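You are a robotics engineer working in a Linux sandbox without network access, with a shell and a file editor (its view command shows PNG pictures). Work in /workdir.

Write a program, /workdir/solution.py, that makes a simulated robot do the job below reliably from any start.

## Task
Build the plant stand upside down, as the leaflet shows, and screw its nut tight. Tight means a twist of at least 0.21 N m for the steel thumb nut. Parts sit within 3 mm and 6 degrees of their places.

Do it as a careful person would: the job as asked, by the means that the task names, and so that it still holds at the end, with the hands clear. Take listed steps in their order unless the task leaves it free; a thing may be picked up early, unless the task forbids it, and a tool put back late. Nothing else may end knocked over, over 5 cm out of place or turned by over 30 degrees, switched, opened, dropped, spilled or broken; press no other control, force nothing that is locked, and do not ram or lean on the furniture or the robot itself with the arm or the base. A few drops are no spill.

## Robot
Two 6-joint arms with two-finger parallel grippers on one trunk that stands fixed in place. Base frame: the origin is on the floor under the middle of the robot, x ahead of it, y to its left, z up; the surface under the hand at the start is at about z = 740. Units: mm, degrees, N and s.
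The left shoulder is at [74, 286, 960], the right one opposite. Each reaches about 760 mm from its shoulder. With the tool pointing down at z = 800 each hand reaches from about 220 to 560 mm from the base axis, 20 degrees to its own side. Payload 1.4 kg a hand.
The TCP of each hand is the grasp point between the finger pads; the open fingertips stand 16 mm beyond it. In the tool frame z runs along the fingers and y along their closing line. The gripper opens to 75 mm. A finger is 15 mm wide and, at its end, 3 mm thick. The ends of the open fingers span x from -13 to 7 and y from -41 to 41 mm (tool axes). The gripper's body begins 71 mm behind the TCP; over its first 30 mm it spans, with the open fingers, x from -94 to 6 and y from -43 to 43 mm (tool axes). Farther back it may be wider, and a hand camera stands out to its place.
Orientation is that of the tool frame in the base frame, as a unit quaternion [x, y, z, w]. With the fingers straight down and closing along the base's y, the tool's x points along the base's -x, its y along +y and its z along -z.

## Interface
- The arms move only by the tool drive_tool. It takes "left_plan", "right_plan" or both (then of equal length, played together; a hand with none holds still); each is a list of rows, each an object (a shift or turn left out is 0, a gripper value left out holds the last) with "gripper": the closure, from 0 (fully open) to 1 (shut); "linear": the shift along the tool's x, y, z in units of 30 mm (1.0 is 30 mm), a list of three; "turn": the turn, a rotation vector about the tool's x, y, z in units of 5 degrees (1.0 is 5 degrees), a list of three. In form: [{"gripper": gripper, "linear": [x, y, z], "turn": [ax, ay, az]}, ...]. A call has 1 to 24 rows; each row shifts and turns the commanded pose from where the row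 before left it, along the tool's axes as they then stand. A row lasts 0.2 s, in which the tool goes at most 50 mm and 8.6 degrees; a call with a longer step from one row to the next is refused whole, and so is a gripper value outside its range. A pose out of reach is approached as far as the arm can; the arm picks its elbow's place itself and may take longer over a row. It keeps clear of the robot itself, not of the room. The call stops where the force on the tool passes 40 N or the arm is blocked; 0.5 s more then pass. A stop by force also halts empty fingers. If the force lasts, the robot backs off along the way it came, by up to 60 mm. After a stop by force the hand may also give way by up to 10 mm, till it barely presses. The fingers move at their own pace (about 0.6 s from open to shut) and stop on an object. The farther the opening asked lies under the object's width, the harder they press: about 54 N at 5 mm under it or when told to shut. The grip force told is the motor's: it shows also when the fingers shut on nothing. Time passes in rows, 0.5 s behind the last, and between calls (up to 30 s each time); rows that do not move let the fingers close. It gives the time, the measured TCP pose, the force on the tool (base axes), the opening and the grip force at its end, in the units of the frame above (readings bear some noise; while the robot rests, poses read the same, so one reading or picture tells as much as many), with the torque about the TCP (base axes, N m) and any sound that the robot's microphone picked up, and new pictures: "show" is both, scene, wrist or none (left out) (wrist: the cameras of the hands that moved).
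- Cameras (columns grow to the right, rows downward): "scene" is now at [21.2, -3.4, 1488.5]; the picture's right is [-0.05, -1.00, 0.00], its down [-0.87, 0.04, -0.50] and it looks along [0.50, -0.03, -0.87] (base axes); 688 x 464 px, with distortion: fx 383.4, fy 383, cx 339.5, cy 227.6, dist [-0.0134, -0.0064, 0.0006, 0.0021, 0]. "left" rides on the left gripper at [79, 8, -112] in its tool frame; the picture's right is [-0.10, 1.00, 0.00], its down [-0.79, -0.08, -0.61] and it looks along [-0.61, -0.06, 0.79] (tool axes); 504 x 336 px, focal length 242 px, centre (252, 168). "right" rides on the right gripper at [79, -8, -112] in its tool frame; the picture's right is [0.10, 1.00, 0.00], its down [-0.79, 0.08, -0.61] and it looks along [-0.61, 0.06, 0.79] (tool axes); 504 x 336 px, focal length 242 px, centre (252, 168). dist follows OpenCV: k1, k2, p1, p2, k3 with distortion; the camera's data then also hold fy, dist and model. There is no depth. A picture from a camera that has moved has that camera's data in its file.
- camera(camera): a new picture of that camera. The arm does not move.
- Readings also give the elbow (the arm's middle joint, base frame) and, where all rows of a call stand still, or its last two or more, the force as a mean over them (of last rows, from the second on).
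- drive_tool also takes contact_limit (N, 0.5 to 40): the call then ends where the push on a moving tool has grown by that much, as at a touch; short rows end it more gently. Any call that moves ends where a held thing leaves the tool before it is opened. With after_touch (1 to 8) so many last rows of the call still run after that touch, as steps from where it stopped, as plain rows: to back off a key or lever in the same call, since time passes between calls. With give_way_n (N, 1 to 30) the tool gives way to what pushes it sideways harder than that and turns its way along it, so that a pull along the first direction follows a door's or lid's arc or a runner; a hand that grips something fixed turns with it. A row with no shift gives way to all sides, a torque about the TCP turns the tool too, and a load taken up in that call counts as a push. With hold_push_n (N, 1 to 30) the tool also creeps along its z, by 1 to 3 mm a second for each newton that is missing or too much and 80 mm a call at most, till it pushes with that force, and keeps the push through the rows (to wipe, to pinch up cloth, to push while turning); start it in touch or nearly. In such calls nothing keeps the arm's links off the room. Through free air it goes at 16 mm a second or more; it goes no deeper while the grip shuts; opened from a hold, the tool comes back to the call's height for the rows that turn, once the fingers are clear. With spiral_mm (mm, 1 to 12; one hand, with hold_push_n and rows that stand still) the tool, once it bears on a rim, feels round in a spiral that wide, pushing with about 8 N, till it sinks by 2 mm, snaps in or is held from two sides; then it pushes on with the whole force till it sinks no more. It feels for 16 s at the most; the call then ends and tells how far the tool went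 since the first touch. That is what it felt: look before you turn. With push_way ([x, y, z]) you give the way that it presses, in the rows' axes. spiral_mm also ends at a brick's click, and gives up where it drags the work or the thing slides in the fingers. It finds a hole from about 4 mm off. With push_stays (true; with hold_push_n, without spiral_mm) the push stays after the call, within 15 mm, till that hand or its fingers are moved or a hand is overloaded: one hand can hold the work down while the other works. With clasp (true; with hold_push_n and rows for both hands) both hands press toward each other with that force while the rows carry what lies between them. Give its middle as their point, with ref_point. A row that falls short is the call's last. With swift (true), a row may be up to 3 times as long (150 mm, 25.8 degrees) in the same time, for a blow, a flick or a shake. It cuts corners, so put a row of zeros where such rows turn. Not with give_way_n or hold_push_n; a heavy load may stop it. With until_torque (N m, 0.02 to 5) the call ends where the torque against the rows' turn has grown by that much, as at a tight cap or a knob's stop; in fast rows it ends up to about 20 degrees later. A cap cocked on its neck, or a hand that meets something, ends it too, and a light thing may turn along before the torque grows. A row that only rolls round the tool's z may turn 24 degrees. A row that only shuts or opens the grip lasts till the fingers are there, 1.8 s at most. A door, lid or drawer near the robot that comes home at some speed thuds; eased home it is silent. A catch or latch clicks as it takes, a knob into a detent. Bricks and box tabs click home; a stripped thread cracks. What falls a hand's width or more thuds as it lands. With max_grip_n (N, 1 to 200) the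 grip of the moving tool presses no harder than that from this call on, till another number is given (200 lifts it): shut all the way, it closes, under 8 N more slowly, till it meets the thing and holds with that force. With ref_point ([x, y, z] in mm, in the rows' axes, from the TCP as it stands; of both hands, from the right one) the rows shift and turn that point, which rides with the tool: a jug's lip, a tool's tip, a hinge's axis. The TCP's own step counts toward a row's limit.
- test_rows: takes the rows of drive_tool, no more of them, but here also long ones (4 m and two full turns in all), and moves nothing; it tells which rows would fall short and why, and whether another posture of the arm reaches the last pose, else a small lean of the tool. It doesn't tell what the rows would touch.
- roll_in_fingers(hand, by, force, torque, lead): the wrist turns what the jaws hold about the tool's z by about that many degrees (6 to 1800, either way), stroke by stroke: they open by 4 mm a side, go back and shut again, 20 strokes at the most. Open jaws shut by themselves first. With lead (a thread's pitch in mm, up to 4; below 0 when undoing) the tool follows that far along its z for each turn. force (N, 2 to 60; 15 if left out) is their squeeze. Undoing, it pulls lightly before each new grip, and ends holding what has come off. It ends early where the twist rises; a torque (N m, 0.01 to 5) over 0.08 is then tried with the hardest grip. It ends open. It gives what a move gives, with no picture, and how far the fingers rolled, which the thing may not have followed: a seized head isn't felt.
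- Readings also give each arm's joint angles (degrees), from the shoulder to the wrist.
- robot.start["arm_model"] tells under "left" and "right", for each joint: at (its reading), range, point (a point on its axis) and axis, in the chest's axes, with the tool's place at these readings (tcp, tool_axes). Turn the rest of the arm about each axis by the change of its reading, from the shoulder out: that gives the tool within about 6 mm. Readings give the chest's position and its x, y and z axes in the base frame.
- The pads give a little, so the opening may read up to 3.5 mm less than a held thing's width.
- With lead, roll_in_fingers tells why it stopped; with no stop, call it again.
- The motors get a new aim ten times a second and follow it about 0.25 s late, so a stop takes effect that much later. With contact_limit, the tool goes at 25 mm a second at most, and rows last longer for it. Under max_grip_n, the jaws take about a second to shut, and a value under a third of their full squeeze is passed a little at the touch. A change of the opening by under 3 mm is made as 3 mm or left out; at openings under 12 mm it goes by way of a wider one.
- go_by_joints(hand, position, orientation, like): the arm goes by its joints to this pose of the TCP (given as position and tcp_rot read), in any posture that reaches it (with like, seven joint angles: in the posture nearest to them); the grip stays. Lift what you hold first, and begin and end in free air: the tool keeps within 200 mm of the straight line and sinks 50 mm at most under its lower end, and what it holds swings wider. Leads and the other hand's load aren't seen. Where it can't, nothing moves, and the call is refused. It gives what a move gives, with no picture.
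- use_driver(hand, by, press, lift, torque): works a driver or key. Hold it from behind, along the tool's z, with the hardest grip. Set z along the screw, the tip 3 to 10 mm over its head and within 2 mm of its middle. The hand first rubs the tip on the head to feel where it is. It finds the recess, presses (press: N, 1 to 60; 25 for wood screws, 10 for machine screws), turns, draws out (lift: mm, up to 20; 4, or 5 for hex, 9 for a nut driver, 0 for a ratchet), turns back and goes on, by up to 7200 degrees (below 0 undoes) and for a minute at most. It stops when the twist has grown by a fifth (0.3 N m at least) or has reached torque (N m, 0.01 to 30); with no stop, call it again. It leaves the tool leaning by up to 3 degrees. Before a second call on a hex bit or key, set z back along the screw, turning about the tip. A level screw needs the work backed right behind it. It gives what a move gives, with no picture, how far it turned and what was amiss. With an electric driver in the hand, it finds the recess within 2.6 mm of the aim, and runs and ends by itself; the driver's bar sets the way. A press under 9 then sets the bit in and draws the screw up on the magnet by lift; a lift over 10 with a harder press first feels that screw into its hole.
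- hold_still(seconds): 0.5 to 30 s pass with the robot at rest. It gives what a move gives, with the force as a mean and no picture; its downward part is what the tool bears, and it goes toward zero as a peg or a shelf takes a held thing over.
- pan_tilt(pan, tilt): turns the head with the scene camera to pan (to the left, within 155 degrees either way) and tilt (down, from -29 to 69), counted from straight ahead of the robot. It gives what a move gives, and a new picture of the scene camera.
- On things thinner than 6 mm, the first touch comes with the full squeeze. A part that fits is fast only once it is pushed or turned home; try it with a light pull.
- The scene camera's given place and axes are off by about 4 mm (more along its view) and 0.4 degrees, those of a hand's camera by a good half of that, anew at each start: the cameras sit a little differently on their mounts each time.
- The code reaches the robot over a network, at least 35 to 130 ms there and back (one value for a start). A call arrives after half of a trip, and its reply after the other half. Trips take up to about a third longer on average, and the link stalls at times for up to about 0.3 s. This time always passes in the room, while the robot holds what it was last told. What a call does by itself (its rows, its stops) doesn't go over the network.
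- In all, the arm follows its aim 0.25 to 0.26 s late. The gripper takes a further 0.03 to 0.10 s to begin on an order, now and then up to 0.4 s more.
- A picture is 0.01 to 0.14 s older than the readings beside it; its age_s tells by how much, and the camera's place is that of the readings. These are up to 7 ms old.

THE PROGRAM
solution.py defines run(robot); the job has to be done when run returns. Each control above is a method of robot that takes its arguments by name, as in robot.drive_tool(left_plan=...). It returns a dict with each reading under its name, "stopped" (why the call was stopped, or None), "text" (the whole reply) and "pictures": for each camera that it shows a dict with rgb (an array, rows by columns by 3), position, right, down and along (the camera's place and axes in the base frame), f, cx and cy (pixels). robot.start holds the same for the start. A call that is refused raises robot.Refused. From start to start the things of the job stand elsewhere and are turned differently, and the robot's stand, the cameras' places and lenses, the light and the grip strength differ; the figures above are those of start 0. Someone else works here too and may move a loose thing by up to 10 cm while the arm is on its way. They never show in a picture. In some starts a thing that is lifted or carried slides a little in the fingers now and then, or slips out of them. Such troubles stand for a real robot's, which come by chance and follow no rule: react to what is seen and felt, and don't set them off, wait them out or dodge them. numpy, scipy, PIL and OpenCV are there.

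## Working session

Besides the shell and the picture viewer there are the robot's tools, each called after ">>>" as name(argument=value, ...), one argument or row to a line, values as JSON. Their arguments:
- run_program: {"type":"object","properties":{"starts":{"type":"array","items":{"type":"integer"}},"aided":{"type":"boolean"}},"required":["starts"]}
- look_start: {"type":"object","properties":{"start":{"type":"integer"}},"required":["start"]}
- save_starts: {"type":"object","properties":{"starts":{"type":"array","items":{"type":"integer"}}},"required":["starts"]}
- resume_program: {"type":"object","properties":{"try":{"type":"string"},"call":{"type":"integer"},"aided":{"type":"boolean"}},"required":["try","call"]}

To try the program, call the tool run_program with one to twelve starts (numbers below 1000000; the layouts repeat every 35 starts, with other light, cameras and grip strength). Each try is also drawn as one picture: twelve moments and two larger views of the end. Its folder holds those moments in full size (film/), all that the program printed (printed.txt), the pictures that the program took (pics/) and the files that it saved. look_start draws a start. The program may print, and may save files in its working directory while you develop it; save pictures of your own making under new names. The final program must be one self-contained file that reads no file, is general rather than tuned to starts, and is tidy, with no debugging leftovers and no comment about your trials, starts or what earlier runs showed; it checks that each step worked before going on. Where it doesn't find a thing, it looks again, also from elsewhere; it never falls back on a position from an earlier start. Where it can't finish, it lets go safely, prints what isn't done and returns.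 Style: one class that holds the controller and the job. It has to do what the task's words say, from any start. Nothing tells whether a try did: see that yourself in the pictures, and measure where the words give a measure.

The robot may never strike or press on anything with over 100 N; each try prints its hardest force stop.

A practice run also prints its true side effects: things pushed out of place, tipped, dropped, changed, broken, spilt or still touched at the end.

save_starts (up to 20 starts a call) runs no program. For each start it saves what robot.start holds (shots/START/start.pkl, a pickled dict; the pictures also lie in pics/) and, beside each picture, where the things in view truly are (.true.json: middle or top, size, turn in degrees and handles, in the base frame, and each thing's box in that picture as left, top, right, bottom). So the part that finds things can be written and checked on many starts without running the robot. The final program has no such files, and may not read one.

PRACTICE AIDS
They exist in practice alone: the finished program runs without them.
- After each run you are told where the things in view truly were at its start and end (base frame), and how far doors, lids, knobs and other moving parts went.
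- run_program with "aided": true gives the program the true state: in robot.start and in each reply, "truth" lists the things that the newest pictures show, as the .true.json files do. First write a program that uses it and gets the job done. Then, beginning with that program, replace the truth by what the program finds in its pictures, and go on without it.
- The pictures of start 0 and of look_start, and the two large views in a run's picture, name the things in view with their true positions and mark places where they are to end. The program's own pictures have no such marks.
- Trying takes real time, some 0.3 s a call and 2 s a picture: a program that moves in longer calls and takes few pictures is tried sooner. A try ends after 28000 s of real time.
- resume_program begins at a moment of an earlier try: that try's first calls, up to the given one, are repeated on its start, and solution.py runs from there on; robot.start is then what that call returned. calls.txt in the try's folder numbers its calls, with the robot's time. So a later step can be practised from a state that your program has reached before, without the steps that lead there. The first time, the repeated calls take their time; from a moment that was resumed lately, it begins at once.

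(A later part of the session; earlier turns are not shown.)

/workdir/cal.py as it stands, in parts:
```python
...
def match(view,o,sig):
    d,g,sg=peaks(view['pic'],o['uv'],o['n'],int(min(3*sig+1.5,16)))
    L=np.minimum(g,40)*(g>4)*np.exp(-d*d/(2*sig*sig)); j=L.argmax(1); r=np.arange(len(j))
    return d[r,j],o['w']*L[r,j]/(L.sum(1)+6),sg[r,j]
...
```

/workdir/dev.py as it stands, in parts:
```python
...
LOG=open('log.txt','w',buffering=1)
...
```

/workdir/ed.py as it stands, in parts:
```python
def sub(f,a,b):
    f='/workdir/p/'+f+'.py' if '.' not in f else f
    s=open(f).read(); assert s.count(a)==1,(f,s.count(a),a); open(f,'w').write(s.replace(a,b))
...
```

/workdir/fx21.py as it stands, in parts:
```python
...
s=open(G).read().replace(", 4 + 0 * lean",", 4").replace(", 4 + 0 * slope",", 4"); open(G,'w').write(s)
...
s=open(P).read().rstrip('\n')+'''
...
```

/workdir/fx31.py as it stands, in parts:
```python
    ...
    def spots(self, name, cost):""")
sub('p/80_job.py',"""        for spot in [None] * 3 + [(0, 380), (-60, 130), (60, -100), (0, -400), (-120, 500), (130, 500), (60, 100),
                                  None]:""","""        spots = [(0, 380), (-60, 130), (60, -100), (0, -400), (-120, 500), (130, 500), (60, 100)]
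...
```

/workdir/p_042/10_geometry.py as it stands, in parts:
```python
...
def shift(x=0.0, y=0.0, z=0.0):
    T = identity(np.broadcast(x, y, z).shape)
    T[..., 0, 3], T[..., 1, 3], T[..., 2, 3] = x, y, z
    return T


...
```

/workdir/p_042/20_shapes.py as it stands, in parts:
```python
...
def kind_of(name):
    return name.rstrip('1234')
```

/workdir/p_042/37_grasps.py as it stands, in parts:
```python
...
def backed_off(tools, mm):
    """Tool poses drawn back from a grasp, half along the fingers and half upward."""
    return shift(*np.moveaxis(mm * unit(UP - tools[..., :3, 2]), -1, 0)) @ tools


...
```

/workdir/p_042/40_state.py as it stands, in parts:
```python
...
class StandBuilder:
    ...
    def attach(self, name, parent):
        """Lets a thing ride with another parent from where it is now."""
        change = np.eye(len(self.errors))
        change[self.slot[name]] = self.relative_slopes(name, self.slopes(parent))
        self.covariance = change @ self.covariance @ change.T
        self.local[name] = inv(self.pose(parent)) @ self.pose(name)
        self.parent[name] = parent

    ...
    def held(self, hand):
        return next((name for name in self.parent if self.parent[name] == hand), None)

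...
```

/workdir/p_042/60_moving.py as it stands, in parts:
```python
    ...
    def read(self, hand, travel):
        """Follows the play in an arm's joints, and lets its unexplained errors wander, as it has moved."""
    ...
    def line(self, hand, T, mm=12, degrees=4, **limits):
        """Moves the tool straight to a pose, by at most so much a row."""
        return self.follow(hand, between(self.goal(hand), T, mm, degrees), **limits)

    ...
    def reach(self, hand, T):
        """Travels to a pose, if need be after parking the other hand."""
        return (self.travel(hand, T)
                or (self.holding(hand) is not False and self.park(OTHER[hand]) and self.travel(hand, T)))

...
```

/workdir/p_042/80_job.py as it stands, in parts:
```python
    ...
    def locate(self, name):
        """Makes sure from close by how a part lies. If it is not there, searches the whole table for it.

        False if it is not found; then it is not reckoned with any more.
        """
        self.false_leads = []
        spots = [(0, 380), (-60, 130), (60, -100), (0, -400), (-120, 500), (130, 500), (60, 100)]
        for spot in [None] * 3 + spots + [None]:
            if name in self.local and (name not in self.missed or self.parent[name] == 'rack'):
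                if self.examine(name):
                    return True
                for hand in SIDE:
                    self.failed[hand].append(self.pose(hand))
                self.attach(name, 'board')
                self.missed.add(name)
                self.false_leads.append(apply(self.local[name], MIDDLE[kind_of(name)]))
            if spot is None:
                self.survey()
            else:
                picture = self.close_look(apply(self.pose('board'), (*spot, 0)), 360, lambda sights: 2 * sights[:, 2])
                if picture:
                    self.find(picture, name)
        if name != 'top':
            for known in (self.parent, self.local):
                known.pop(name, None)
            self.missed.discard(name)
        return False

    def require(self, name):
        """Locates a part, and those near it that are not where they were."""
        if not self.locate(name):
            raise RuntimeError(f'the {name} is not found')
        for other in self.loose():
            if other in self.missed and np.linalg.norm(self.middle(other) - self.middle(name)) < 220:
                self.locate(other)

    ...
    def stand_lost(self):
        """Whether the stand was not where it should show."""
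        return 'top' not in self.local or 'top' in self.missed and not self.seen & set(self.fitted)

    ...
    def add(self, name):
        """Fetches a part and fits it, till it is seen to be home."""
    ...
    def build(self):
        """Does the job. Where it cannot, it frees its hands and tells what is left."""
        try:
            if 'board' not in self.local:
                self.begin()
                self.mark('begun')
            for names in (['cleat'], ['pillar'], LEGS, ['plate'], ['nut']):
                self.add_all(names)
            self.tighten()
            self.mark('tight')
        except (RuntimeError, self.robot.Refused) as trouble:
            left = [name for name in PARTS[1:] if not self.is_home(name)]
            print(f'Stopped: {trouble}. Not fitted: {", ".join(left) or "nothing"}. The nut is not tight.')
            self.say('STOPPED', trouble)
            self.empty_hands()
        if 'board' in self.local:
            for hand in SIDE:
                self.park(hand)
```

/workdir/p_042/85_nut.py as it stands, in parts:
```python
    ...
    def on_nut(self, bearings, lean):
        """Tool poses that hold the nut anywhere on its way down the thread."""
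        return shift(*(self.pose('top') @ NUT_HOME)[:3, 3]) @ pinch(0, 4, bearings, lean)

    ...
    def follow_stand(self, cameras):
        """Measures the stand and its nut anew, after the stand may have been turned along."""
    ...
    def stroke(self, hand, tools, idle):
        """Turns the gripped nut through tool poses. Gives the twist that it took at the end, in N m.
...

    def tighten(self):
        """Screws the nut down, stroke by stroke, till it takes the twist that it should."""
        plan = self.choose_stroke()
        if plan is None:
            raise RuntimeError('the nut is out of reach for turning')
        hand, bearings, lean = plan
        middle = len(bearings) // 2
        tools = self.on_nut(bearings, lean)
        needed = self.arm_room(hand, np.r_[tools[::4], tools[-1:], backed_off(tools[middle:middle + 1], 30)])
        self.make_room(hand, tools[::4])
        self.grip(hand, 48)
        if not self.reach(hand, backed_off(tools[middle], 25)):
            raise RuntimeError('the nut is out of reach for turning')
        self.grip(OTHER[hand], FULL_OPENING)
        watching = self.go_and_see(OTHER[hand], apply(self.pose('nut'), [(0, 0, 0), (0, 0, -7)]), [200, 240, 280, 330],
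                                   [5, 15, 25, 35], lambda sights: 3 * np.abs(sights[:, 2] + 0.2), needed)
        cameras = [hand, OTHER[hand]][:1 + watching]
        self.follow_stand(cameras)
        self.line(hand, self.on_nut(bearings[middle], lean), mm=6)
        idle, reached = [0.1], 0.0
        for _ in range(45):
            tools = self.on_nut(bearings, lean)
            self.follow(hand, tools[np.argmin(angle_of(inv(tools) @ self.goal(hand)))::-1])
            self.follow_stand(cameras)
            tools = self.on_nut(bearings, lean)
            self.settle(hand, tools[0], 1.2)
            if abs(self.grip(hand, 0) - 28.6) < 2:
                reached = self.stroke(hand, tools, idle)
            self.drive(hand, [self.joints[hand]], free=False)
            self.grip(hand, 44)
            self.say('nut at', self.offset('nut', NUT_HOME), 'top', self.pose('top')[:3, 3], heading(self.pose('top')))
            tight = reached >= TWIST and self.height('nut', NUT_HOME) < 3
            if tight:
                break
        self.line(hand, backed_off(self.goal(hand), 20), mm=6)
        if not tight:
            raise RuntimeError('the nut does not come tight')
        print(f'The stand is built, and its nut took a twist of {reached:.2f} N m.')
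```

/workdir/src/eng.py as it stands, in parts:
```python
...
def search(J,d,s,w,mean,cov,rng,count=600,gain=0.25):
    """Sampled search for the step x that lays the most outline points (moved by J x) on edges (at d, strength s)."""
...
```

>>> run_program(
  starts=[305,306,307,308,309,310,311,312,313,314,315,316],
)

```text
start 305: the program ran to its end; ended at 989 s after 748 calls; force stops 0; side effects: none; picture: runs/043_start305/film.png
truly, at the start (base frame, mm): round stand top middle [527.0, 8.0, 839.0], turned -88.0 degrees; maple cleat middle [368.0, -27.0, 761.0], turned 91.0 degrees; turned pillar middle [476.0, 234.0, 815.0], turned -76.0 degrees; curved walnut leg middle [516.0, -163.0, 810.0], turned 2.0 degrees; curved walnut leg middle [518.0, -219.0, 810.0], turned 2.0 degrees; curved walnut leg middle [520.0, -275.0, 810.0], turned 2.0 degrees; curved walnut leg middle [522.0, -331.0, 810.0], turned 2.0 degrees; brass leg plate middle [613.0, 177.0, 758.0], turned 114.0 degrees; steel thumb nut middle [404.0, 362.0, 760.0], turned 78.0 degrees; plant stand board middle [487.0, 6.0, 746.0], turned -88.0 degrees; leg holder middle [494.0, -248.0, 768.0], turned -88.0 degrees; pillar holder middle [557.0, 299.0, 763.0], turned -88.0 degrees
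truly, at the end (base frame, mm): round stand top middle [369.0, -13.0, 839.0], turned 23.0 degrees; maple cleat middle [369.0, -13.0, 777.0], turned -157.0 degrees; turned pillar middle [369.0, -13.0, 833.0], turned 20.0 degrees; curved walnut leg middle [346.0, 47.0, 904.0], turned 110.0 degrees; curved walnut leg middle [308.0, -36.0, 904.0], turned -160.0 degrees; curved walnut leg middle [429.0, 9.0, 904.0], turned 20.0 degrees; curved walnut leg middle [391.0, -74.0, 904.0], turned -70.0 degrees; brass leg plate middle [369.0, -13.0, 903.0], turned 38.0 degrees; steel thumb nut middle [369.0, -13.0, 917.0], turned -104.0 degrees; leg holder middle [494.0, -248.0, 768.0], turned -88.0 degrees; pillar holder middle [557.0, 299.0, 763.0], turned -88.0 degrees
The stand is built, and its nut took a twist of 0.37 N m.

start 306: the program ran to its end; ended at 948 s after 653 calls; force stops 0; side effects: none; picture: runs/043_start306/film.png
truly, at the start (base frame, mm): round stand top middle [352.0, 45.0, 839.0], turned 172.0 degrees; maple cleat middle [334.0, 254.0, 761.0], turned -37.0 degrees; turned pillar middle [479.0, 309.0, 815.0], turned -126.0 degrees; curved walnut leg middle [484.0, -126.0, 810.0], turned -1.0 degrees; curved walnut leg middle [484.0, -182.0, 810.0], turned -1.0 degrees; curved walnut leg middle [483.0, -238.0, 810.0], turned -1.0 degrees; curved walnut leg middle [482.0, -294.0, 810.0], turned -1.0 degrees; brass leg plate middle [588.0, 202.0, 758.0], turned 170.0 degrees; steel thumb nut middle [585.0, 414.0, 760.0], turned -31.0 degrees; plant stand board middle [462.0, 44.0, 746.0], turned -91.0 degrees; pillar holder middle [545.0, 333.0, 763.0], turned -91.0 degrees; leg holder middle [458.0, -210.0, 768.0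], turned -91.0 degrees; plant stand leaflet middle [782.0, 105.0, 873.0], turned -97.0 degrees
truly, at the end (base frame, mm): round stand top middle [367.0, 44.0, 839.0], turned -34.0 degrees; maple cleat middle [368.0, 43.0, 777.0], turned -34.0 degrees; turned pillar middle [368.0, 43.0, 833.0], turned -126.0 degrees; curved walnut leg middle [315.0, 81.0, 904.0], turned 144.0 degrees; curved walnut leg middle [330.0, -9.0, 904.0], turned -126.0 degrees; curved walnut leg middle [405.0, 96.0, 904.0], turned 54.0 degrees; curved walnut leg middle [420.0, 6.0, 904.0], turned -36.0 degrees; brass leg plate middle [368.0, 43.0, 903.0], turned 135.0 degrees; steel thumb nut middle [367.0, 44.0, 917.0], turned -126.0 degrees; leg holder middle [458.0, -210.0, 768.0], turned -91.0 degrees; pillar holder middle [546.0, 333.0, 763.0], turned -91.0 degrees
The stand is built, and its nut took a twist of 0.34 N m.

start 307: the program ran to its end; ended at 854 s after 610 calls; force stops 0; side effects: none; picture: runs/043_start307/film.png
truly, at the start (base frame, mm): round stand top middle [303.0, -47.0, 839.0], turned -83.0 degrees; maple cleat middle [327.0, 193.0, 761.0], turned -89.0 degrees; turned pillar middle [278.0, 436.0, 763.0], turned -64.0 degrees; curved walnut leg middle [418.0, -196.0, 810.0], turned 1.0 degrees; curved walnut leg middle [419.0, -252.0, 810.0], turned 1.0 degrees; curved walnut leg middle [419.0, -308.0, 810.0], turned 1.0 degrees; curved walnut leg middle [420.0, -364.0, 810.0], turned 1.0 degrees; brass leg plate middle [512.0, -50.0, 758.0], turned -159.0 degrees; steel thumb nut middle [258.0, 291.0, 760.0], turned 129.0 degrees; plant stand board middle [391.0, -26.0, 746.0], turned -89.0 degrees; leg holder middle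 [394.0, -280.0, 768.0], turned -89.0 degrees; pillar holder middle [466.0, 265.0, 763.0], turned -89.0 degrees; plant stand leaflet middle [693.0, -49.0, 873.0], turned -89.0 degrees
truly, at the end (base frame, mm): round stand top middle [329.0, 10.0, 839.0], turned 41.0 degrees; maple cleat middle [330.0, 11.0, 777.0], turned 40.0 degrees; turned pillar middle [330.0, 10.0, 833.0], turned -51.0 degrees; curved walnut leg middle [289.0, 61.0, 904.0], turned 129.0 degrees; curved walnut leg middle [279.0, -30.0, 904.0], turned -141.0 degrees; curved walnut leg middle [380.0, 51.0, 904.0], turned 39.0 degrees; curved walnut leg middle [370.0, -40.0, 904.0], turned -51.0 degrees; brass leg plate middle [329.0, 10.0, 903.0], turned 146.0 degrees; steel thumb nut middle [329.0, 10.0, 917.0], turned 160.0 degrees; leg holder middle [394.0, -280.0, 768.0], turned -89.0 degrees; pillar holder middle [466.0, 265.0, 763.0], turned -89.0 degrees
The stand is built, and its nut took a twist of 0.36 N m.

start 308: the program ran to its end; ended at 949 s after 643 calls; force stops 0; side effects: none; picture: runs/043_start308/film.png
truly, at the start (base frame, mm): round stand top middle [351.0, -43.0, 839.0], turned 68.0 degrees; maple cleat middle [353.0, 166.0, 761.0], turned -174.0 degrees; turned pillar middle [447.0, 260.0, 815.0], turned 89.0 degrees; curved walnut leg middle [459.0, -213.0, 810.0], turned 0.0 degrees; curved walnut leg middle [459.0, -269.0, 810.0], turned 0.0 degrees; curved walnut leg middle [459.0, -325.0, 810.0], turned 0.0 degrees; curved walnut leg middle [459.0, -381.0, 810.0], turned 0.0 degrees; brass leg plate middle [512.0, 12.0, 758.0], turned -175.0 degrees; steel thumb nut middle [363.0, 271.0, 760.0], turned -123.0 degrees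; plant stand board middle [436.0, -43.0, 746.0], turned -90.0 degrees; leg holder middle [434.0, -297.0, 768.0], turned -90.0 degrees; pillar holder middle [518.0, 246.0, 763.0], turned -90.0 degrees
truly, at the end (base frame, mm): round stand top middle [362.0, -53.0, 839.0], turned -80.0 degrees; maple cleat middle [362.0, -53.0, 777.0], turned -79.0 degrees; turned pillar middle [362.0, -53.0, 833.0], turned 9.0 degrees; curved walnut leg middle [373.0, -117.0, 904.0], turned -81.0 degrees; curved walnut leg middle [298.0, -63.0, 904.0], turned -171.0 degrees; curved walnut leg middle [426.0, -42.0, 904.0], turned 9.0 degrees; curved walnut leg middle [352.0, 11.0, 904.0], turned 99.0 degrees; brass leg plate middle [362.0, -53.0, 903.0], turned -178.0 degrees; steel thumb nut middle [362.0, -53.0, 917.0], turned 44.0 degrees; leg holder middle [434.0, -297.0, 768.0], turned -90.0 degrees; pillar holder middle [518.0, 246.0, 763.0], turned -90.0 degrees
The stand is built, and its nut took a twist of 0.35 N m.

start 309: the program ran to its end; ended at 959 s after 676 calls; force stops 0; side effects: none; picture: runs/043_start309/film.png
truly, at the start (base frame, mm): round stand top middle [349.0, 92.0, 839.0], turned 94.0 degrees; maple cleat middle [393.0, 286.0, 761.0], turned 113.0 degrees; turned pillar middle [471.0, 478.0, 769.0], turned -169.0 degrees; curved walnut leg middle [442.0, -100.0, 810.0], turned -2.0 degrees; curved walnut leg middle [440.0, -156.0, 810.0], turned -2.0 degrees; curved walnut leg middle [438.0, -212.0, 810.0], turned -2.0 degrees; curved walnut leg middle [436.0, -268.0, 810.0], turned -2.0 degrees; brass leg plate middle [542.0, 131.0, 758.0], turned 14.0 degrees; steel thumb nut middle [310.0, 435.0, 760.0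], turned -61.0 degrees; pillar holder middle [516.0, 357.0, 763.0], turned -92.0 degrees; leg holder middle [414.0, -183.0, 768.0], turned -92.0 degrees; plant stand board middle [425.0, 71.0, 746.0], turned -92.0 degrees
truly, at the end (base frame, mm): round stand top middle [317.0, 45.0, 839.0], turned -31.0 degrees; maple cleat middle [317.0, 45.0, 777.0], turned -31.0 degrees; turned pillar middle [317.0, 45.0, 833.0], turned -123.0 degrees; curved walnut leg middle [281.0, -9.0, 904.0], turned -123.0 degrees; curved walnut leg middle [263.0, 81.0, 904.0], turned 147.0 degrees; curved walnut leg middle [352.0, 99.0, 904.0], turned 57.0 degrees; curved walnut leg middle [371.0, 10.0, 904.0], turned -33.0 degrees; brass leg plate middle [317.0, 45.0, 903.0], turned -38.0 degrees; steel thumb nut middle [317.0, 45.0, 917.0], turned -92.0 degrees; pillar holder middle [516.0, 357.0, 763.0], turned -92.0 degrees; leg holder middle [414.0, -183.0, 768.0], turned -92.0 degrees
The stand is built, and its nut took a twist of 0.34 N m.

start 310: the program ran to its end; ended at 882 s after 640 calls; force stops 0; side effects: none; picture: runs/043_start310/film.png
truly, at the start (base frame, mm): round stand top middle [426.0, -68.0, 839.0], turned -83.0 degrees; maple cleat middle [294.0, -88.0, 761.0], turned -87.0 degrees; turned pillar middle [285.0, 135.0, 815.0], turned 71.0 degrees; curved walnut leg middle [417.0, -265.0, 810.0], turned 3.0 degrees; curved walnut leg middle [420.0, -321.0, 810.0], turned 3.0 degrees; curved walnut leg middle [422.0, -377.0, 810.0], turned 3.0 degrees; curved walnut leg middle [425.0, -433.0, 810.0], turned 3.0 degrees; brass leg plate middle [448.0, 77.0, 758.0], turned -87.0 degrees; steel thumb nut middle [289.0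, 242.0, 760.0], turned -53.0 degrees; plant stand board middle [386.0, -96.0, 746.0], turned -87.0 degrees; pillar holder middle [453.0, 197.0, 763.0], turned -87.0 degrees; leg holder middle [396.0, -350.0, 768.0], turned -87.0 degrees
truly, at the end (base frame, mm): round stand top middle [334.0, -30.0, 839.0], turned -153.0 degrees; maple cleat middle [334.0, -29.0, 777.0], turned 27.0 degrees; turned pillar middle [334.0, -29.0, 833.0], turned -64.0 degrees; curved walnut leg middle [362.0, -87.0, 904.0], turned -64.0 degrees; curved walnut leg middle [392.0, 0.0, 904.0], turned 26.0 degrees; curved walnut leg middle [276.0, -58.0, 904.0], turned -154.0 degrees; curved walnut leg middle [305.0, 29.0, 904.0], turned 116.0 degrees; brass leg plate middle [334.0, -29.0, 903.0], turned -156.0 degrees; steel thumb nut middle [334.0, -30.0, 917.0], turned -135.0 degrees; leg holder middle [396.0, -350.0, 768.0], turned -88.0 degrees; pillar holder middle [453.0, 197.0, 763.0], turned -88.0 degrees
The stand is built, and its nut took a twist of 0.39 N m.

start 311: the program ran to its end; ended at 915 s after 624 calls; force stops 0; side effects: none; picture: runs/043_start311/film.png
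truly, at the start (base frame, mm): round stand top middle [475.0, -20.0, 839.0], turned -90.0 degrees; maple cleat middle [333.0, 189.0, 761.0], turned -149.0 degrees; turned pillar middle [579.0, 243.0, 815.0], turned -3.0 degrees; curved walnut leg middle [459.0, -190.0, 810.0], turned 0.0 degrees; curved walnut leg middle [459.0, -246.0, 810.0], turned 0.0 degrees; curved walnut leg middle [459.0, -302.0, 810.0], turned 0.0 degrees; curved walnut leg middle [459.0, -358.0, 810.0], turned 0.0 degrees; brass leg plate middle [555.0, 129.0, 758.0], turned -40.0 degrees; steel thumb nut middle [432.0, 401.0, 748.0], turned 151.0 degrees; plant stand board middle [435.0, -20.0, 746.0], turned -90.0 degrees; leg holder middle [434.0, -274.0, 768.0], turned -90.0 degrees; pillar holder middle [515.0, 270.0, 763.0], turned -90.0 degrees; plant stand leaflet middle [730.0, -63.0, 873.0], turned -94.0 degrees
truly, at the end (base frame, mm): round stand top middle [354.0, -10.0, 839.0], turned 98.0 degrees; maple cleat middle [354.0, -10.0, 777.0], turned -82.0 degrees; turned pillar middle [354.0, -10.0, 833.0], turned -174.0 degrees; curved walnut leg middle [361.0, -74.0, 904.0], turned -84.0 degrees; curved walnut leg middle [290.0, -17.0, 904.0], turned -174.0 degrees; curved walnut leg middle [418.0, -3.0, 904.0], turned 6.0 degrees; curved walnut leg middle [347.0, 54.0, 904.0], turned 96.0 degrees; brass leg plate middle [353.0, -10.0, 903.0], turned -59.0 degrees; steel thumb nut middle [354.0, -10.0, 917.0], turned -70.0 degrees; leg holder middle [434.0, -274.0, 768.0], turned -90.0 degrees; pillar holder middle [515.0, 270.0, 763.0], turned -90.0 degrees
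The stand is built, and its nut took a twist of 0.39 N m.

start 312: the program ran to its end; ended at 889 s after 667 calls; force stops 0; side effects: none; picture: runs/043_start312/film.png
truly, at the start (base frame, mm): round stand top middle [272.0, -401.0, 839.0], turned -136.0 degrees; maple cleat middle [204.0, -226.0, 761.0], turned -41.0 degrees; turned pillar middle [434.0, -11.0, 815.0], turned 86.0 degrees; curved walnut leg middle [98.0, -545.0, 810.0], turned -46.0 degrees; curved walnut leg middle [57.0, -584.0, 810.0], turned -46.0 degrees; curved walnut leg middle [17.0, -623.0, 810.0], turned -46.0 degrees; brass leg plate middle [446.0, -320.0, 758.0], turned -25.0 degrees; steel thumb nut middle [507.0, -96.0, 760.0], turned -68.0 degrees; plant stand board middle [245.0, -372.0, 746.0], turned -136.0 degrees; plant stand leaflet middle [474.0, -568.0, 873.0], turned -134.0 degrees; leg holder middle [60.0, -546.0, 768.0], turned -136.0 degrees; pillar holder middle [510.0, -230.0, 763.0], turned -136.0 degrees
truly, at the end (base frame, mm): round stand top middle [362.0, -130.0, 839.0], turned -149.0 degrees; maple cleat middle [361.0, -130.0, 777.0], turned 31.0 degrees; turned pillar middle [361.0, -130.0, 833.0], turned 30.0 degrees; curved walnut leg middle [393.0, -186.0, 904.0], turned -60.0 degrees; curved walnut leg middle [417.0, -98.0, 904.0], turned 30.0 degrees; curved walnut leg middle [305.0, -162.0, 904.0], turned -150.0 degrees; curved walnut leg middle [329.0, -74.0, 904.0], turned 120.0 degrees; brass leg plate middle [361.0, -131.0, 903.0], turned -161.0 degrees; steel thumb nut middle [362.0, -130.0, 917.0], turned 36.0 degrees; leg holder middle [60.0, -546.0, 768.0], turned -136.0 degrees; plant stand board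 middle [245.0, -372.0, 746.0], turned -136.0 degrees; plant stand leaflet middle [474.0, -568.0, 873.0], turned -134.0 degrees
The stand is built, and its nut took a twist of 0.36 N m.

start 313: the program ran to its end; ended at 976 s after 750 calls; force stops 0; side effects: none; picture: runs/043_start313/film.png
truly, at the start (base frame, mm): round stand top middle [525.0, 30.0, 839.0], turned -90.0 degrees; maple cleat middle [370.0, 181.0, 761.0], turned -78.0 degrees; turned pillar middle [371.0, 398.0, 815.0], turned -111.0 degrees; curved walnut leg middle [509.0, -140.0, 810.0], turned 0.0 degrees; curved walnut leg middle [509.0, -196.0, 810.0], turned 0.0 degrees; curved walnut leg middle [509.0, -252.0, 810.0], turned 0.0 degrees; curved walnut leg middle [509.0, -308.0, 810.0], turned 0.0 degrees; brass leg plate middle [608.0, 200.0, 758.0], turned -142.0 degrees; steel thumb nut middle [359.0, 310.0, 760.0], turned -37.0 degrees; plant stand board middle [485.0, 30.0, 746.0], turned -90.0 degrees; leg holder middle [484.0, -224.0, 768.0], turned -90.0 degrees; pillar holder middle [565.0, 320.0, 763.0], turned -90.0 degrees
truly, at the end (base frame, mm): round stand top middle [378.0, -4.0, 839.0], turned 83.0 degrees; maple cleat middle [378.0, -4.0, 777.0], turned 83.0 degrees; turned pillar middle [378.0, -4.0, 833.0], turned -9.0 degrees; curved walnut leg middle [368.0, -67.0, 904.0], turned -99.0 degrees; curved walnut leg middle [314.0, 7.0, 904.0], turned 171.0 degrees; curved walnut leg middle [442.0, -14.0, 904.0], turned -9.0 degrees; curved walnut leg middle [389.0, 60.0, 904.0], turned 81.0 degrees; brass leg plate middle [378.0, -4.0, 903.0], turned 118.0 degrees; steel thumb nut middle [378.0, -4.0, 917.0], turned -108.0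 degrees; leg holder middle [484.0, -224.0, 768.0], turned -90.0 degrees
The stand is built, and its nut took a twist of 0.36 N m.

start 314: the program ran to its end; ended at 946 s after 644 calls; force stops 0; side effects: none; picture: runs/043_start314/film.png
truly, at the start (base frame, mm): round stand top middle [525.0, 30.0, 839.0], turned -90.0 degrees; maple cleat middle [478.0, 237.0, 761.0], turned 83.0 degrees; turned pillar middle [498.0, 380.0, 815.0], turned -101.0 degrees; curved walnut leg middle [509.0, -140.0, 810.0], turned 0.0 degrees; curved walnut leg middle [509.0, -196.0, 810.0], turned 0.0 degrees; curved walnut leg middle [509.0, -252.0, 810.0], turned 0.0 degrees; curved walnut leg middle [509.0, -308.0, 810.0], turned 0.0 degrees; brass leg plate middle [635.0, 172.0, 758.0], turned -8.0 degrees; steel thumb nut middle [364.0, 315.0, 760.0], turned -10.0 degrees; plant stand board middle [485.0, 30.0, 746.0], turned -90.0 degrees; leg holder middle [484.0, -224.0, 768.0], turned -90.0 degrees; pillar holder middle [565.0, 320.0, 763.0], turned -90.0 degrees
truly, at the end (base frame, mm): round stand top middle [388.0, -9.0, 839.0], turned 105.0 degrees; maple cleat middle [388.0, -9.0, 777.0], turned 105.0 degrees; turned pillar middle [388.0, -9.0, 833.0], turned 13.0 degrees; curved walnut leg middle [402.0, -72.0, 904.0], turned -77.0 degrees; curved walnut leg middle [325.0, -23.0, 904.0], turned -167.0 degrees; curved walnut leg middle [451.0, 5.0, 904.0], turned 13.0 degrees; curved walnut leg middle [374.0, 54.0, 904.0], turned 103.0 degrees; brass leg plate middle [388.0, -9.0, 903.0], turned -85.0 degrees; steel thumb nut middle [388.0, -9.0, 917.0], turned 170.0 degrees; leg holder middle [484.0, -224.0, 768.0],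 turned -90.0 degrees
The stand is built, and its nut took a twist of 0.40 N m.

start 315: the program ran to its end; ended at 956 s after 694 calls; force stops 0; side effects: none; picture: runs/043_start315/film.png
truly, at the start (base frame, mm): round stand top middle [475.0, -70.0, 839.0], turned -90.0 degrees; maple cleat middle [290.0, -24.0, 761.0], turned -125.0 degrees; turned pillar middle [392.0, 184.0, 815.0], turned 80.0 degrees; curved walnut leg middle [459.0, -240.0, 810.0], turned 0.0 degrees; curved walnut leg middle [459.0, -296.0, 810.0], turned 0.0 degrees; curved walnut leg middle [459.0, -352.0, 810.0], turned 0.0 degrees; curved walnut leg middle [459.0, -408.0, 810.0], turned 0.0 degrees; brass leg plate middle [538.0, 86.0, 758.0], turned -5.0 degrees; steel thumb nut middle [360.0, 305.0, 760.0], turned -73.0 degrees; leg holder middle [434.0, -324.0, 768.0], turned -90.0 degrees; plant stand board middle [435.0, -70.0, 746.0], turned -90.0 degrees; pillar holder middle [515.0, 220.0, 763.0], turned -90.0 degrees; plant stand leaflet middle [723.0, 12.0, 873.0], turned -90.0 degrees
truly, at the end (base frame, mm): round stand top middle [375.0, 6.0, 839.0], turned 16.0 degrees; maple cleat middle [376.0, 6.0, 777.0], turned 16.0 degrees; turned pillar middle [376.0, 6.0, 833.0], turned -166.0 degrees; curved walnut leg middle [360.0, 68.0, 904.0], turned 104.0 degrees; curved walnut leg middle [313.0, -10.0, 904.0], turned -166.0 degrees; curved walnut leg middle [438.0, 21.0, 904.0], turned 14.0 degrees; curved walnut leg middle [391.0, -57.0, 904.0], turned -76.0 degrees; brass leg plate middle [375.0, 6.0, 903.0], turned -51.0 degrees; steel thumb nut middle [375.0, 6.0, 917.0], turned 148.0 degrees; leg holder middle [434.0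, -324.0, 768.0], turned -90.0 degrees; pillar holder middle [515.0, 220.0, 763.0], turned -90.0 degrees
The stand is built, and its nut took a twist of 0.36 N m.

start 316: the program ran to its end; ended at 917 s after 709 calls; force stops 0; side effects: none; picture: runs/043_start316/film.png
truly, at the start (base frame, mm): round stand top middle [527.0, -132.0, 839.0], turned -89.0 degrees; maple cleat middle [362.0, -39.0, 761.0], turned -89.0 degrees; turned pillar middle [495.0, 291.0, 803.0], turned 13.0 degrees; curved walnut leg middle [514.0, -303.0, 810.0], turned 1.0 degrees; curved walnut leg middle [514.0, -359.0, 810.0], turned 1.0 degrees; curved walnut leg middle [515.0, -415.0, 810.0], turned 1.0 degrees; curved walnut leg middle [516.0, -471.0, 810.0], turned 1.0 degrees; brass leg plate middle [588.0, 36.0, 758.0], turned -110.0 degrees; steel thumb nut middle [467.0, 123.0, 760.0], turned -59.0 degrees; leg holder middle [490.0, -387.0, 768.0], turned -89.0 degrees; pillar holder middle [563.0, 158.0, 763.0], turned -89.0 degrees; plant stand board middle [487.0, -133.0, 746.0], turned -89.0 degrees
truly, at the end (base frame, mm): round stand top middle [411.0, -107.0, 839.0], turned 80.0 degrees; maple cleat middle [410.0, -107.0, 777.0], turned 80.0 degrees; turned pillar middle [410.0, -107.0, 833.0], turned 168.0 degrees; curved walnut leg middle [396.0, -170.0, 904.0], turned -102.0 degrees; curved walnut leg middle [347.0, -93.0, 904.0], turned 168.0 degrees; curved walnut leg middle [473.0, -121.0, 904.0], turned -12.0 degrees; curved walnut leg middle [424.0, -44.0, 904.0], turned 78.0 degrees; brass leg plate middle [410.0, -107.0, 903.0], turned -126.0 degrees; steel thumb nut middle [411.0, -107.0, 917.0], turned -116.0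 degrees; leg holder middle [490.0, -387.0, 768.0], turned -89.0 degrees
The stand is built, and its nut took a twist of 0.40 N m.
```

```bash
cd /workdir; for d in runs/042_start*; do echo $(basename $d) $(grep " stroke " $d/log.txt | tail -2 | sed -E 's/.*stroke//; s/idle ([0-9.-]{1,5}).*/idle \1/; s/, / /g' | tr '\n' '|'); done | cut -c1-260; ls runs/043_start305; grep -c . runs/043_start305/calls.txt; for d in runs/043_start*; do echo $(basename $d) $(grep -iE "left the tool|thud|crack|stopped" $d/calls.txt | cut -c1-150); done; head -5 runs/043_start305/calls.txt | cut -c1-200
```

```text
042_start293 [-0.04 -0.07 -0.02 0.01 -0.01 0.04 0.14 0.16 0.23 0.27 0.3] push 8.0 idle 0.06| [0.33 0.37 0.39] push 8.0 idle 0.06|
042_start294 [-0.06 -0.01 -0.05 -0.01 0.1 0.16 0.17 0.16 0.24 0.3 0.23] push 8.0 idle 0.05| [0.28 0.37 0.3 0.42] push 8.0 idle 0.05|
042_start295 [-0.04 -0.02 0.02 0.01 0.05 0.14 0.15 0.25 0.24 0.27 0.27 0.24] push 8.0 idle 0.06| [0.32 0.28 0.29 0.37 0.31 0.42] push 8.5 idle 0.06|
042_start296 [0.0 -0.05 -0.02 -0.01 0.05 0.09 0.16 0.21 0.27 0.24 0.3 0.31] push 8.0 idle 0.05| [0.38 0.38 0.4] push 8.0 idle 0.05|
042_start297 [0.05 0.02 0.0 0.02 0.0 0.01 -0.01 -0.03 0.0 0.02] push 8.0 idle 0.04| [0.0 0.01 0.11 0.15 0.19 0.2 0.28 0.28 0.38 0.38] push 8.0 idle 0.04|
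042_start298 [-0.02 -0.02 -0.01 0.02 0.02 0.1 0.13 0.35 0.32 0.31 0.34 0.32] push 8.0 idle 0.05| [0.31 0.37 0.3 0.37] push 8.0 idle 0.05|
042_start299 [0.01 0.02 0.03 0.05 0.04 0.07 0.12 0.2 0.28 0.24 0.26 0.31] push 8.0 idle 0.05| [0.37 0.39 0.48] push 8.0 idle 0.05|
042_start300 [-0.04 -0.02 -0.02 -0.03 0.0 0.09 0.17 0.17 0.2 0.18 0.26 0.21 0.29] push 8.0 idle 0.06| [0.21 0.33 0.27 0.36 0.31 0.35] push 8.5 idle 0.06|
042_start301 [-0.03 0.01 0.02 0.0 0.05 0.08 0.18 0.19 0.18 0.21 0.24 0.31 0.32] push 8.0 idle 0.04| [0.3 0.4 0.38] push 8.0 idle 0.04|
042_start302 [-0.02 0.0 -0.01 0.02 0.06 0.1 0.18 0.18 0.21 0.22 0.25 0.34 0.28] push 8.0 idle 0.04| [0.42 0.39 0.42] push 8.0 idle 0.04|
042_start303 [0.02 0.03 -0.01 0.0 0.02 0.09 0.18 0.19 0.17 0.25 0.31 0.35] push 8.0 idle 0.05| [0.4 0.35 0.43] push 8.0 idle 0.05|
042_start304 [-0.01 0.01 -0.02 0.12 0.04 0.08 0.16 0.23 0.25 0.31 0.32 0.33] push 8.0 idle 0.05| [0.35 0.42 0.36] push 8.0 idle 0.05|
calls.txt
film
film.png
pics
printed.txt
solution.py
748
043_start305
043_start306
043_start307
043_start308
043_start309
043_start310
043_start311
043_start312
043_start313
043_start314
043_start315
043_start316
1 4.5 s drive_tool
2 6.8 s drive_tool
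3 8.0 s pan_tilt
4 16.1 s drive_tool
5 16.2 s camera
```

```bash
cd /workdir; cat > y13.py <<'E'
import glob,re,numpy as np
for f in sorted(glob.glob('runs/0[34]*/log.txt')):
    if f[5:8] in('036','037'): continue
    last={}; out=[]
    for l in open(f):
        t=re.match(r'\[(\d+) (\d+)s\]',l)
        m=re.search(r'find (\w+) True \[([^\]]*)\]',l)
        if m:
            p=np.array(m[2].split(),float); n=m[1]
            if n in last and np.linalg.norm((p-last[n])[:2])>20: out.append(f'{n}@{t[2]}s:{np.linalg.norm((p-last[n])[:2]):.0f}')
            last[n]=p
        m=re.search(r'stand at \[([^\]]*)\]',l)
        if m: last['top']=np.array(m[1].split(),float)
        if 'took True' in l and cur!='top': last.pop(cur,None)
        m=re.search(r'take (\w+)',l)
        if m: cur=m[1]
    if out: print(f[5:18],*out)
E
python y13.py | cut -c1-150
```

```text
031_start72/l nut@600s:81
032_start102/ cleat@66s:27
032_start92/l nut@521s:188 nut@726s:266 nut@752s:266
033_start101/ pillar@52s:69
033_start109/ leg4@650s:803 leg4@677s:363 leg4@694s:311 leg4@701s:150
033_start75/l top@178s:42
033_start79/l top@93s:80 top@466s:24
033_start80/l nut@549s:92
033_start82/l top@42s:67 top@77s:27
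033_start84/l plate@432s:83
033_start92/l nut@50s:369 nut@57s:370 nut@62s:196 cleat@83s:54
034_start137/ top@57s:27 cleat@60s:23 top@74s:29 cleat@91s:24 cleat@96s:22 cleat@106s:24 top@113s:38 top@125s:41 top@132s:24 top@136s:27 plate@142s:28
034_start87/l pillar@53s:59 nut@58s:366
034_start95/l plate@423s:64 plate@433s:35
034_start96/l pillar@65s:509 nut@96s:175
035_start100/ top@185s:39
035_start112/ nut@569s:62
035_start117/ nut@89s:262
035_start128/ top@46s:55
035_start172/ top@48s:66
039_start260/ nut@139s:280
039_start261/ nut@588s:300
039_start262/ plate@519s:82
039_start268/ cleat@70s:250
040_start269/ nut@79s:402
040_start276/ leg4@478s:30
040_start279/ top@46s:95
040_start292/ nut@64s:253 top@121s:69 top@384s:29
041_start281/ top@97s:68
041_start287/ top@51s:95
041_start288/ nut@78s:625
041_start291/ plate@238s:84
042_start293/ top@103s:27
042_start294/ top@52s:64
042_start297/ top@84s:35 top@252s:43
042_start299/ top@46s:54
042_start300/ plate@556s:94
042_start302/ pillar@52s:34
042_start304/ top@46s:69
```

```bash
cd /workdir; cat dev.py | sed -n 1,200p | grep -n "MISSED" -B8 -A3 | cut -c1-200; python - <<'E'
import glob,re
n=bad=miss=0
for f in sorted(glob.glob('/workdir/runs/0[34]*/log.txt')):
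    t=open(f).read()
    if 'MARK nut_done' not in t: continue
    for l in t.split('MARK nut_done')[1].split('\n'):
        if ' look ' in l:
            n+=1; a,_,m=l.partition('MISSED')
            if 'top' in m:
                miss+=1
                ok=[x for x in re.findall(r'(cleat|pillar|leg\d|plate|nut):([\d.]+)/(\d+)/(\d+)',a) if float(x[1])>.42 and int(x[3])<40 and int(x[2])>=12]
                if not ok: bad+=1; print(f,l[:150])
print(n,miss,bad)
E
```

```text
33-        return r
34-    def shot(s,p,suffix=''):
35-        v=inv(s.eye(p['camera'])); im=cv2.resize((255*(p['rgb'][:,:,::-1]/255.)**.8).astype(np.uint8),None,fx=2,fy=2,interpolation=cv2.INTER_CUBIC)
36-        for n in s.local:
37-            for u,w in outline(p,MESH[kind_of(n)],v@s.pose(n),s.screen(p,[n]),4)['pixels']: cv2.circle(im,(int((u+.5)*32-8),int((w+.5)*32-8)),12,(0,0,255) if n in s.missed else (255,0,255),-1,cv2.L
38-        os.makedirs('ov',exist_ok=True); cv2.imwrite(f'ov/{s.robot.n:03d}.jpg',im,[1,88])
39-    def take_in(s,p,leave_out=()):
40-        super().take_in(p,leave_out); s.shot(p); h=p['camera']
41:        s.say('look',h,f'doubt {s.doubt(h):.1f}' if h in SIDE else '',' '.join(p.pop('notes',[])),'MISSED '+','.join(s.missed) if s.missed else ''); return p
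42-    def find(s,p,name,*a):
43-        ok=super().find(p,name,*a); s.shot(p)
44-        s.say('find',name,ok,*((s.pose(name)[:3,3],f'yaw {heading(s.pose(name)):.0f} tilt {tilt(s.pose(name)):.0f}') if ok else ()),' '.join(p.pop('notes',[]))); return ok
2824 18 0
```

```bash
cd /workdir; cat > fx32.py <<'E'
from ed import *
f='p/85_nut.py'
sub(f,'''    def tighten(self):
        """Screws the nut down, stroke by stroke, till it takes the twist that it should."""
''','''    def screw(self):
        """Screws the nut down, stroke by stroke. Gives the twist at which it came tight; None if it did not."""
''')
sub(f,'''        if not self.reach(hand, backed_off(tools[middle], 25)):
            raise RuntimeError('the nut is out of reach for turning')
''','''        if not self.reach(hand, backed_off(tools[middle], 25)):
            return None
''')
sub(f,'''        self.follow_stand(cameras)
        self.line(hand, self.on_nut(bearings[middle], lean), mm=6)
        idle, reached = [0.1], 0.0
''','''        self.follow_stand(cameras)
        if self.stand_lost():
            return None
        self.line(hand, self.on_nut(bearings[middle], lean), mm=6)
        idle, reached, tight = [0.1], 0.0, False
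''')
sub(f,'''            self.follow_stand(cameras)
            tools = self.on_nut(bearings, lean)
''','''            self.follow_stand(cameras)
            if self.stand_lost():
                break
            tools = self.on_nut(bearings, lean)
''')
sub(f,'''        if not tight:
            raise RuntimeError('the nut does not come tight')
        print(f'The stand is built, and its nut took a twist of {reached:.2f} N m.')
''','''        return reached if tight else None

    def tighten(self):
        """Screws the nut tight, wherever the stand has got to."""
        for _ in range(3):
            if self.stand_lost():
                self.require('top')
            reached = self.screw()
            if reached:
                print(f'The stand is built, and its nut took a twist of {reached:.2f} N m.')
                return
        raise RuntimeError('the nut does not come tight')
''')
f='p/80_job.py'
sub(f,'''            self.attach(name, 'board')
            self.missed.add(name)
        return name and bool(self.held(hand))''','''            print(f'The {kind_of(name)} has slipped out of the fingers.')
            self.attach(name, 'board')
            self.missed.add(name)
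        return name and bool(self.held(hand))''')
sub(f,"except (RuntimeError, self.robot.Refused) as trouble:","except Exception as trouble:")
E
python fx32.py; sed -n 44,200p dev.py | cut -c1-220; cat xdrop.py | cut -c1-200; cat mk.sh
```

```text
        s.say('find',name,ok,*((s.pose(name)[:3,3],f'yaw {heading(s.pose(name)):.0f} tilt {tilt(s.pose(name)):.0f}') if ok else ()),' '.join(p.pop('notes',[]))); return ok
    def travel(s,h,T):
        ok=super().travel(h,T)
        if not ok: s.say('TRAVEL FAILED',h,T[:3,3])
        return ok
    def take(s,name,h,G,w):
        s.say('take',name,h,f'lean {180-tilt(G):.0f}',G[:3,3]); ok=super().take(name,h,G,w); s.say(' took',ok,f'gap {s.opening(h)}',tw(inv(G)@inv(s.local[name])) if ok else ''); return ok
    def move_stand(s,T):
        s.say('move stand',s.pose('top')[:3,3],f"{heading(s.pose('top')):.0f} ->",T[:3,3],f'{heading(T):.0f}'); super().move_stand(T); s.say(' stand at',s.pose('top')[:3,3],f"{heading(s.pose('top')):.0f}")
    def shove(s,n):
        s.say('shove',n,s.pose(n)[:3,3]); ok=super().shove(n); s.say(' shoved',ok); return ok
    def put_down(s,h):
        s.say('put down',s.held(h)); super().put_down(h)
    def locate(s,n):
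        ok=super().locate(n); s.say('locate',n,ok); return ok
    def move_part(s,n,T):
        s.say('move part',n,s.pose(n)[:3,3],'->',T[:3,3],T[:3,2]); super().move_part(n,T)
    def enter(s,name,seat,gate,*a):
        s.trace=(name,seat,gate); ok=super().enter(name,seat,gate,*a); s.say('enter',name,ok); return ok
    def drive(s,h,path,free=True,push=0.,**k):
        s.info=dict(free=free,push=np.ravel(push)[-1],load=s.load(h),trim=s.trim[h].copy()); return super().drive(h,path,free,push,**k)
    def let_go(s,*a): s.trace=None; return super().let_go(*a)
    def send(s,h,steps,**k):
        push=round(float(getattr(s,'info',{}).get('push',0)),1); ok=super().send(h,steps,**k); r=s.reply
        with open('sends.pkl','ab') as f: pickle.dump(dict(n=s.robot.n,hand=h,aim=s.aim[h],ok=ok,k=k,q=s.joints[h],want=s.wanted[h],way=s.way[h],F=r[h+'_ft_force'],M=r[h+'_ft_torque'],held=s.held(h),clock=r['clock'],gap=
        if getattr(s,'trace',None) and s.parent[s.trace[0]]==h:
            name,seat,gate=s.trace; at=inv(s.pose(SEATS[kind_of(name)][0])@seat@shift(z=gate))
            s.say('   at',tw(at@s.pose(name)),'want',tw(at@s.goal(h)@s.local[name])[:3],'push',push)
        return ok
def run(robot):
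    if RESUME:
        b=Dev(Counted(type('R',(),{'start':pickle.load(open('/workdir/shots/0/start.pkl','rb')),'Refused':0})()))
        n,d=pickle.load(open(RESUME,'rb')); b.__dict__.update(d); b.robot=Counted(robot); b.robot.n=n; b.trace=None
    else: b=Dev(Counted(robot))
    t=time.time()
    try: MAIN(b)
    except KeyboardInterrupt: pass
    except Exception: LOG.write(traceback.format_exc()); print(traceback.format_exc()[-500:])
    b.say('END',b.fitted); print('fitted',b.fitted,f'real {time.time()-t:.0f}s cpu {time.process_time():.0f}s')
def MAIN(b): b.build()

class Dropper(Dev):
    def hover(s,name,seat):
        if not hasattr(s,'drops'):
            r=np.random.default_rng(int(abs(s.robot.start['left_position'][0]*7919+s.robot.start['right_position'][1]*104729+s.robot.start['pictures']['scene']['rgb'].sum())))
            s.drops={n:int(r.integers(1,8)) for n in DROPS(r)}; s.say('DROPS',s.drops)
        s.dropping=(s.parent[name],s.drops.pop(name)) if name in s.drops else None
        try: return super().hover(name,seat)
        finally: s.dropping=None
    def send(s,h,steps,**k):
        d=getattr(s,'dropping',None)
        if d and d[0]==h and len(steps)>5:
            s.dropping=None; n=min(d[1],len(steps)-2); s.open_from=(n,(s.opening(h)+6)/75); name=s.held(h)
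            super().send(h,steps[:n+3],**k); s.open_from=None; s.say('DROPPED',name,'row',n,s.pose(name)[:3,3]); s.grip(h,0); return False
        return super().send(h,steps,**k)
    def rows(s,h,aims):
        p=super().rows(h,aims); o=getattr(s,'open_from',None)
        if o:
            for row in p[h+'_plan'][o[0]-1:]: row['gripper']=max(1-o[1],0)
        return p
Dev=Dropper
def DROPS(r): return [str(x) for x in r.choice(LEGS,3,replace=False)]
#!/bin/bash
# mk.sh [resume.pkl|-] [stop tag|-] [extra file]: development build of solution.py
cd /workdir; r=${1:--}; t=${2:--}
(cat p/[1-8]*.py; echo; [ $r = - ] && echo "RESUME=None" || echo "RESUME='/workdir/$r'"; echo "STOP='$t'"; cat dev.py $3) > solution.py
python -m pyflakes solution.py 2>/dev/null; python -c "import ast;ast.parse(open('solution.py').read())"
[ $r = - ] || python -c "import pickle;print('call',pickle.load(open('$r','rb'))[0])"
```

```bash
cd /workdir; cat > xshift.py <<'E'

class Shifter(Dev):
    def say(s,*a):
        super().say(*a)
        if a and a[0]=='STOPPED': LOG.write(traceback.format_exc())
    def tighten(s):
        a=s.rng.uniform(0,6.28); s.local['top']=shift(38*np.cos(a),38*np.sin(a))@s.local['top']; s.say('BELIEF SHIFTED',a); super().tighten()
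Dev=Shifter
E
./mk.sh - - xshift.py
```

```text
(no output)
```

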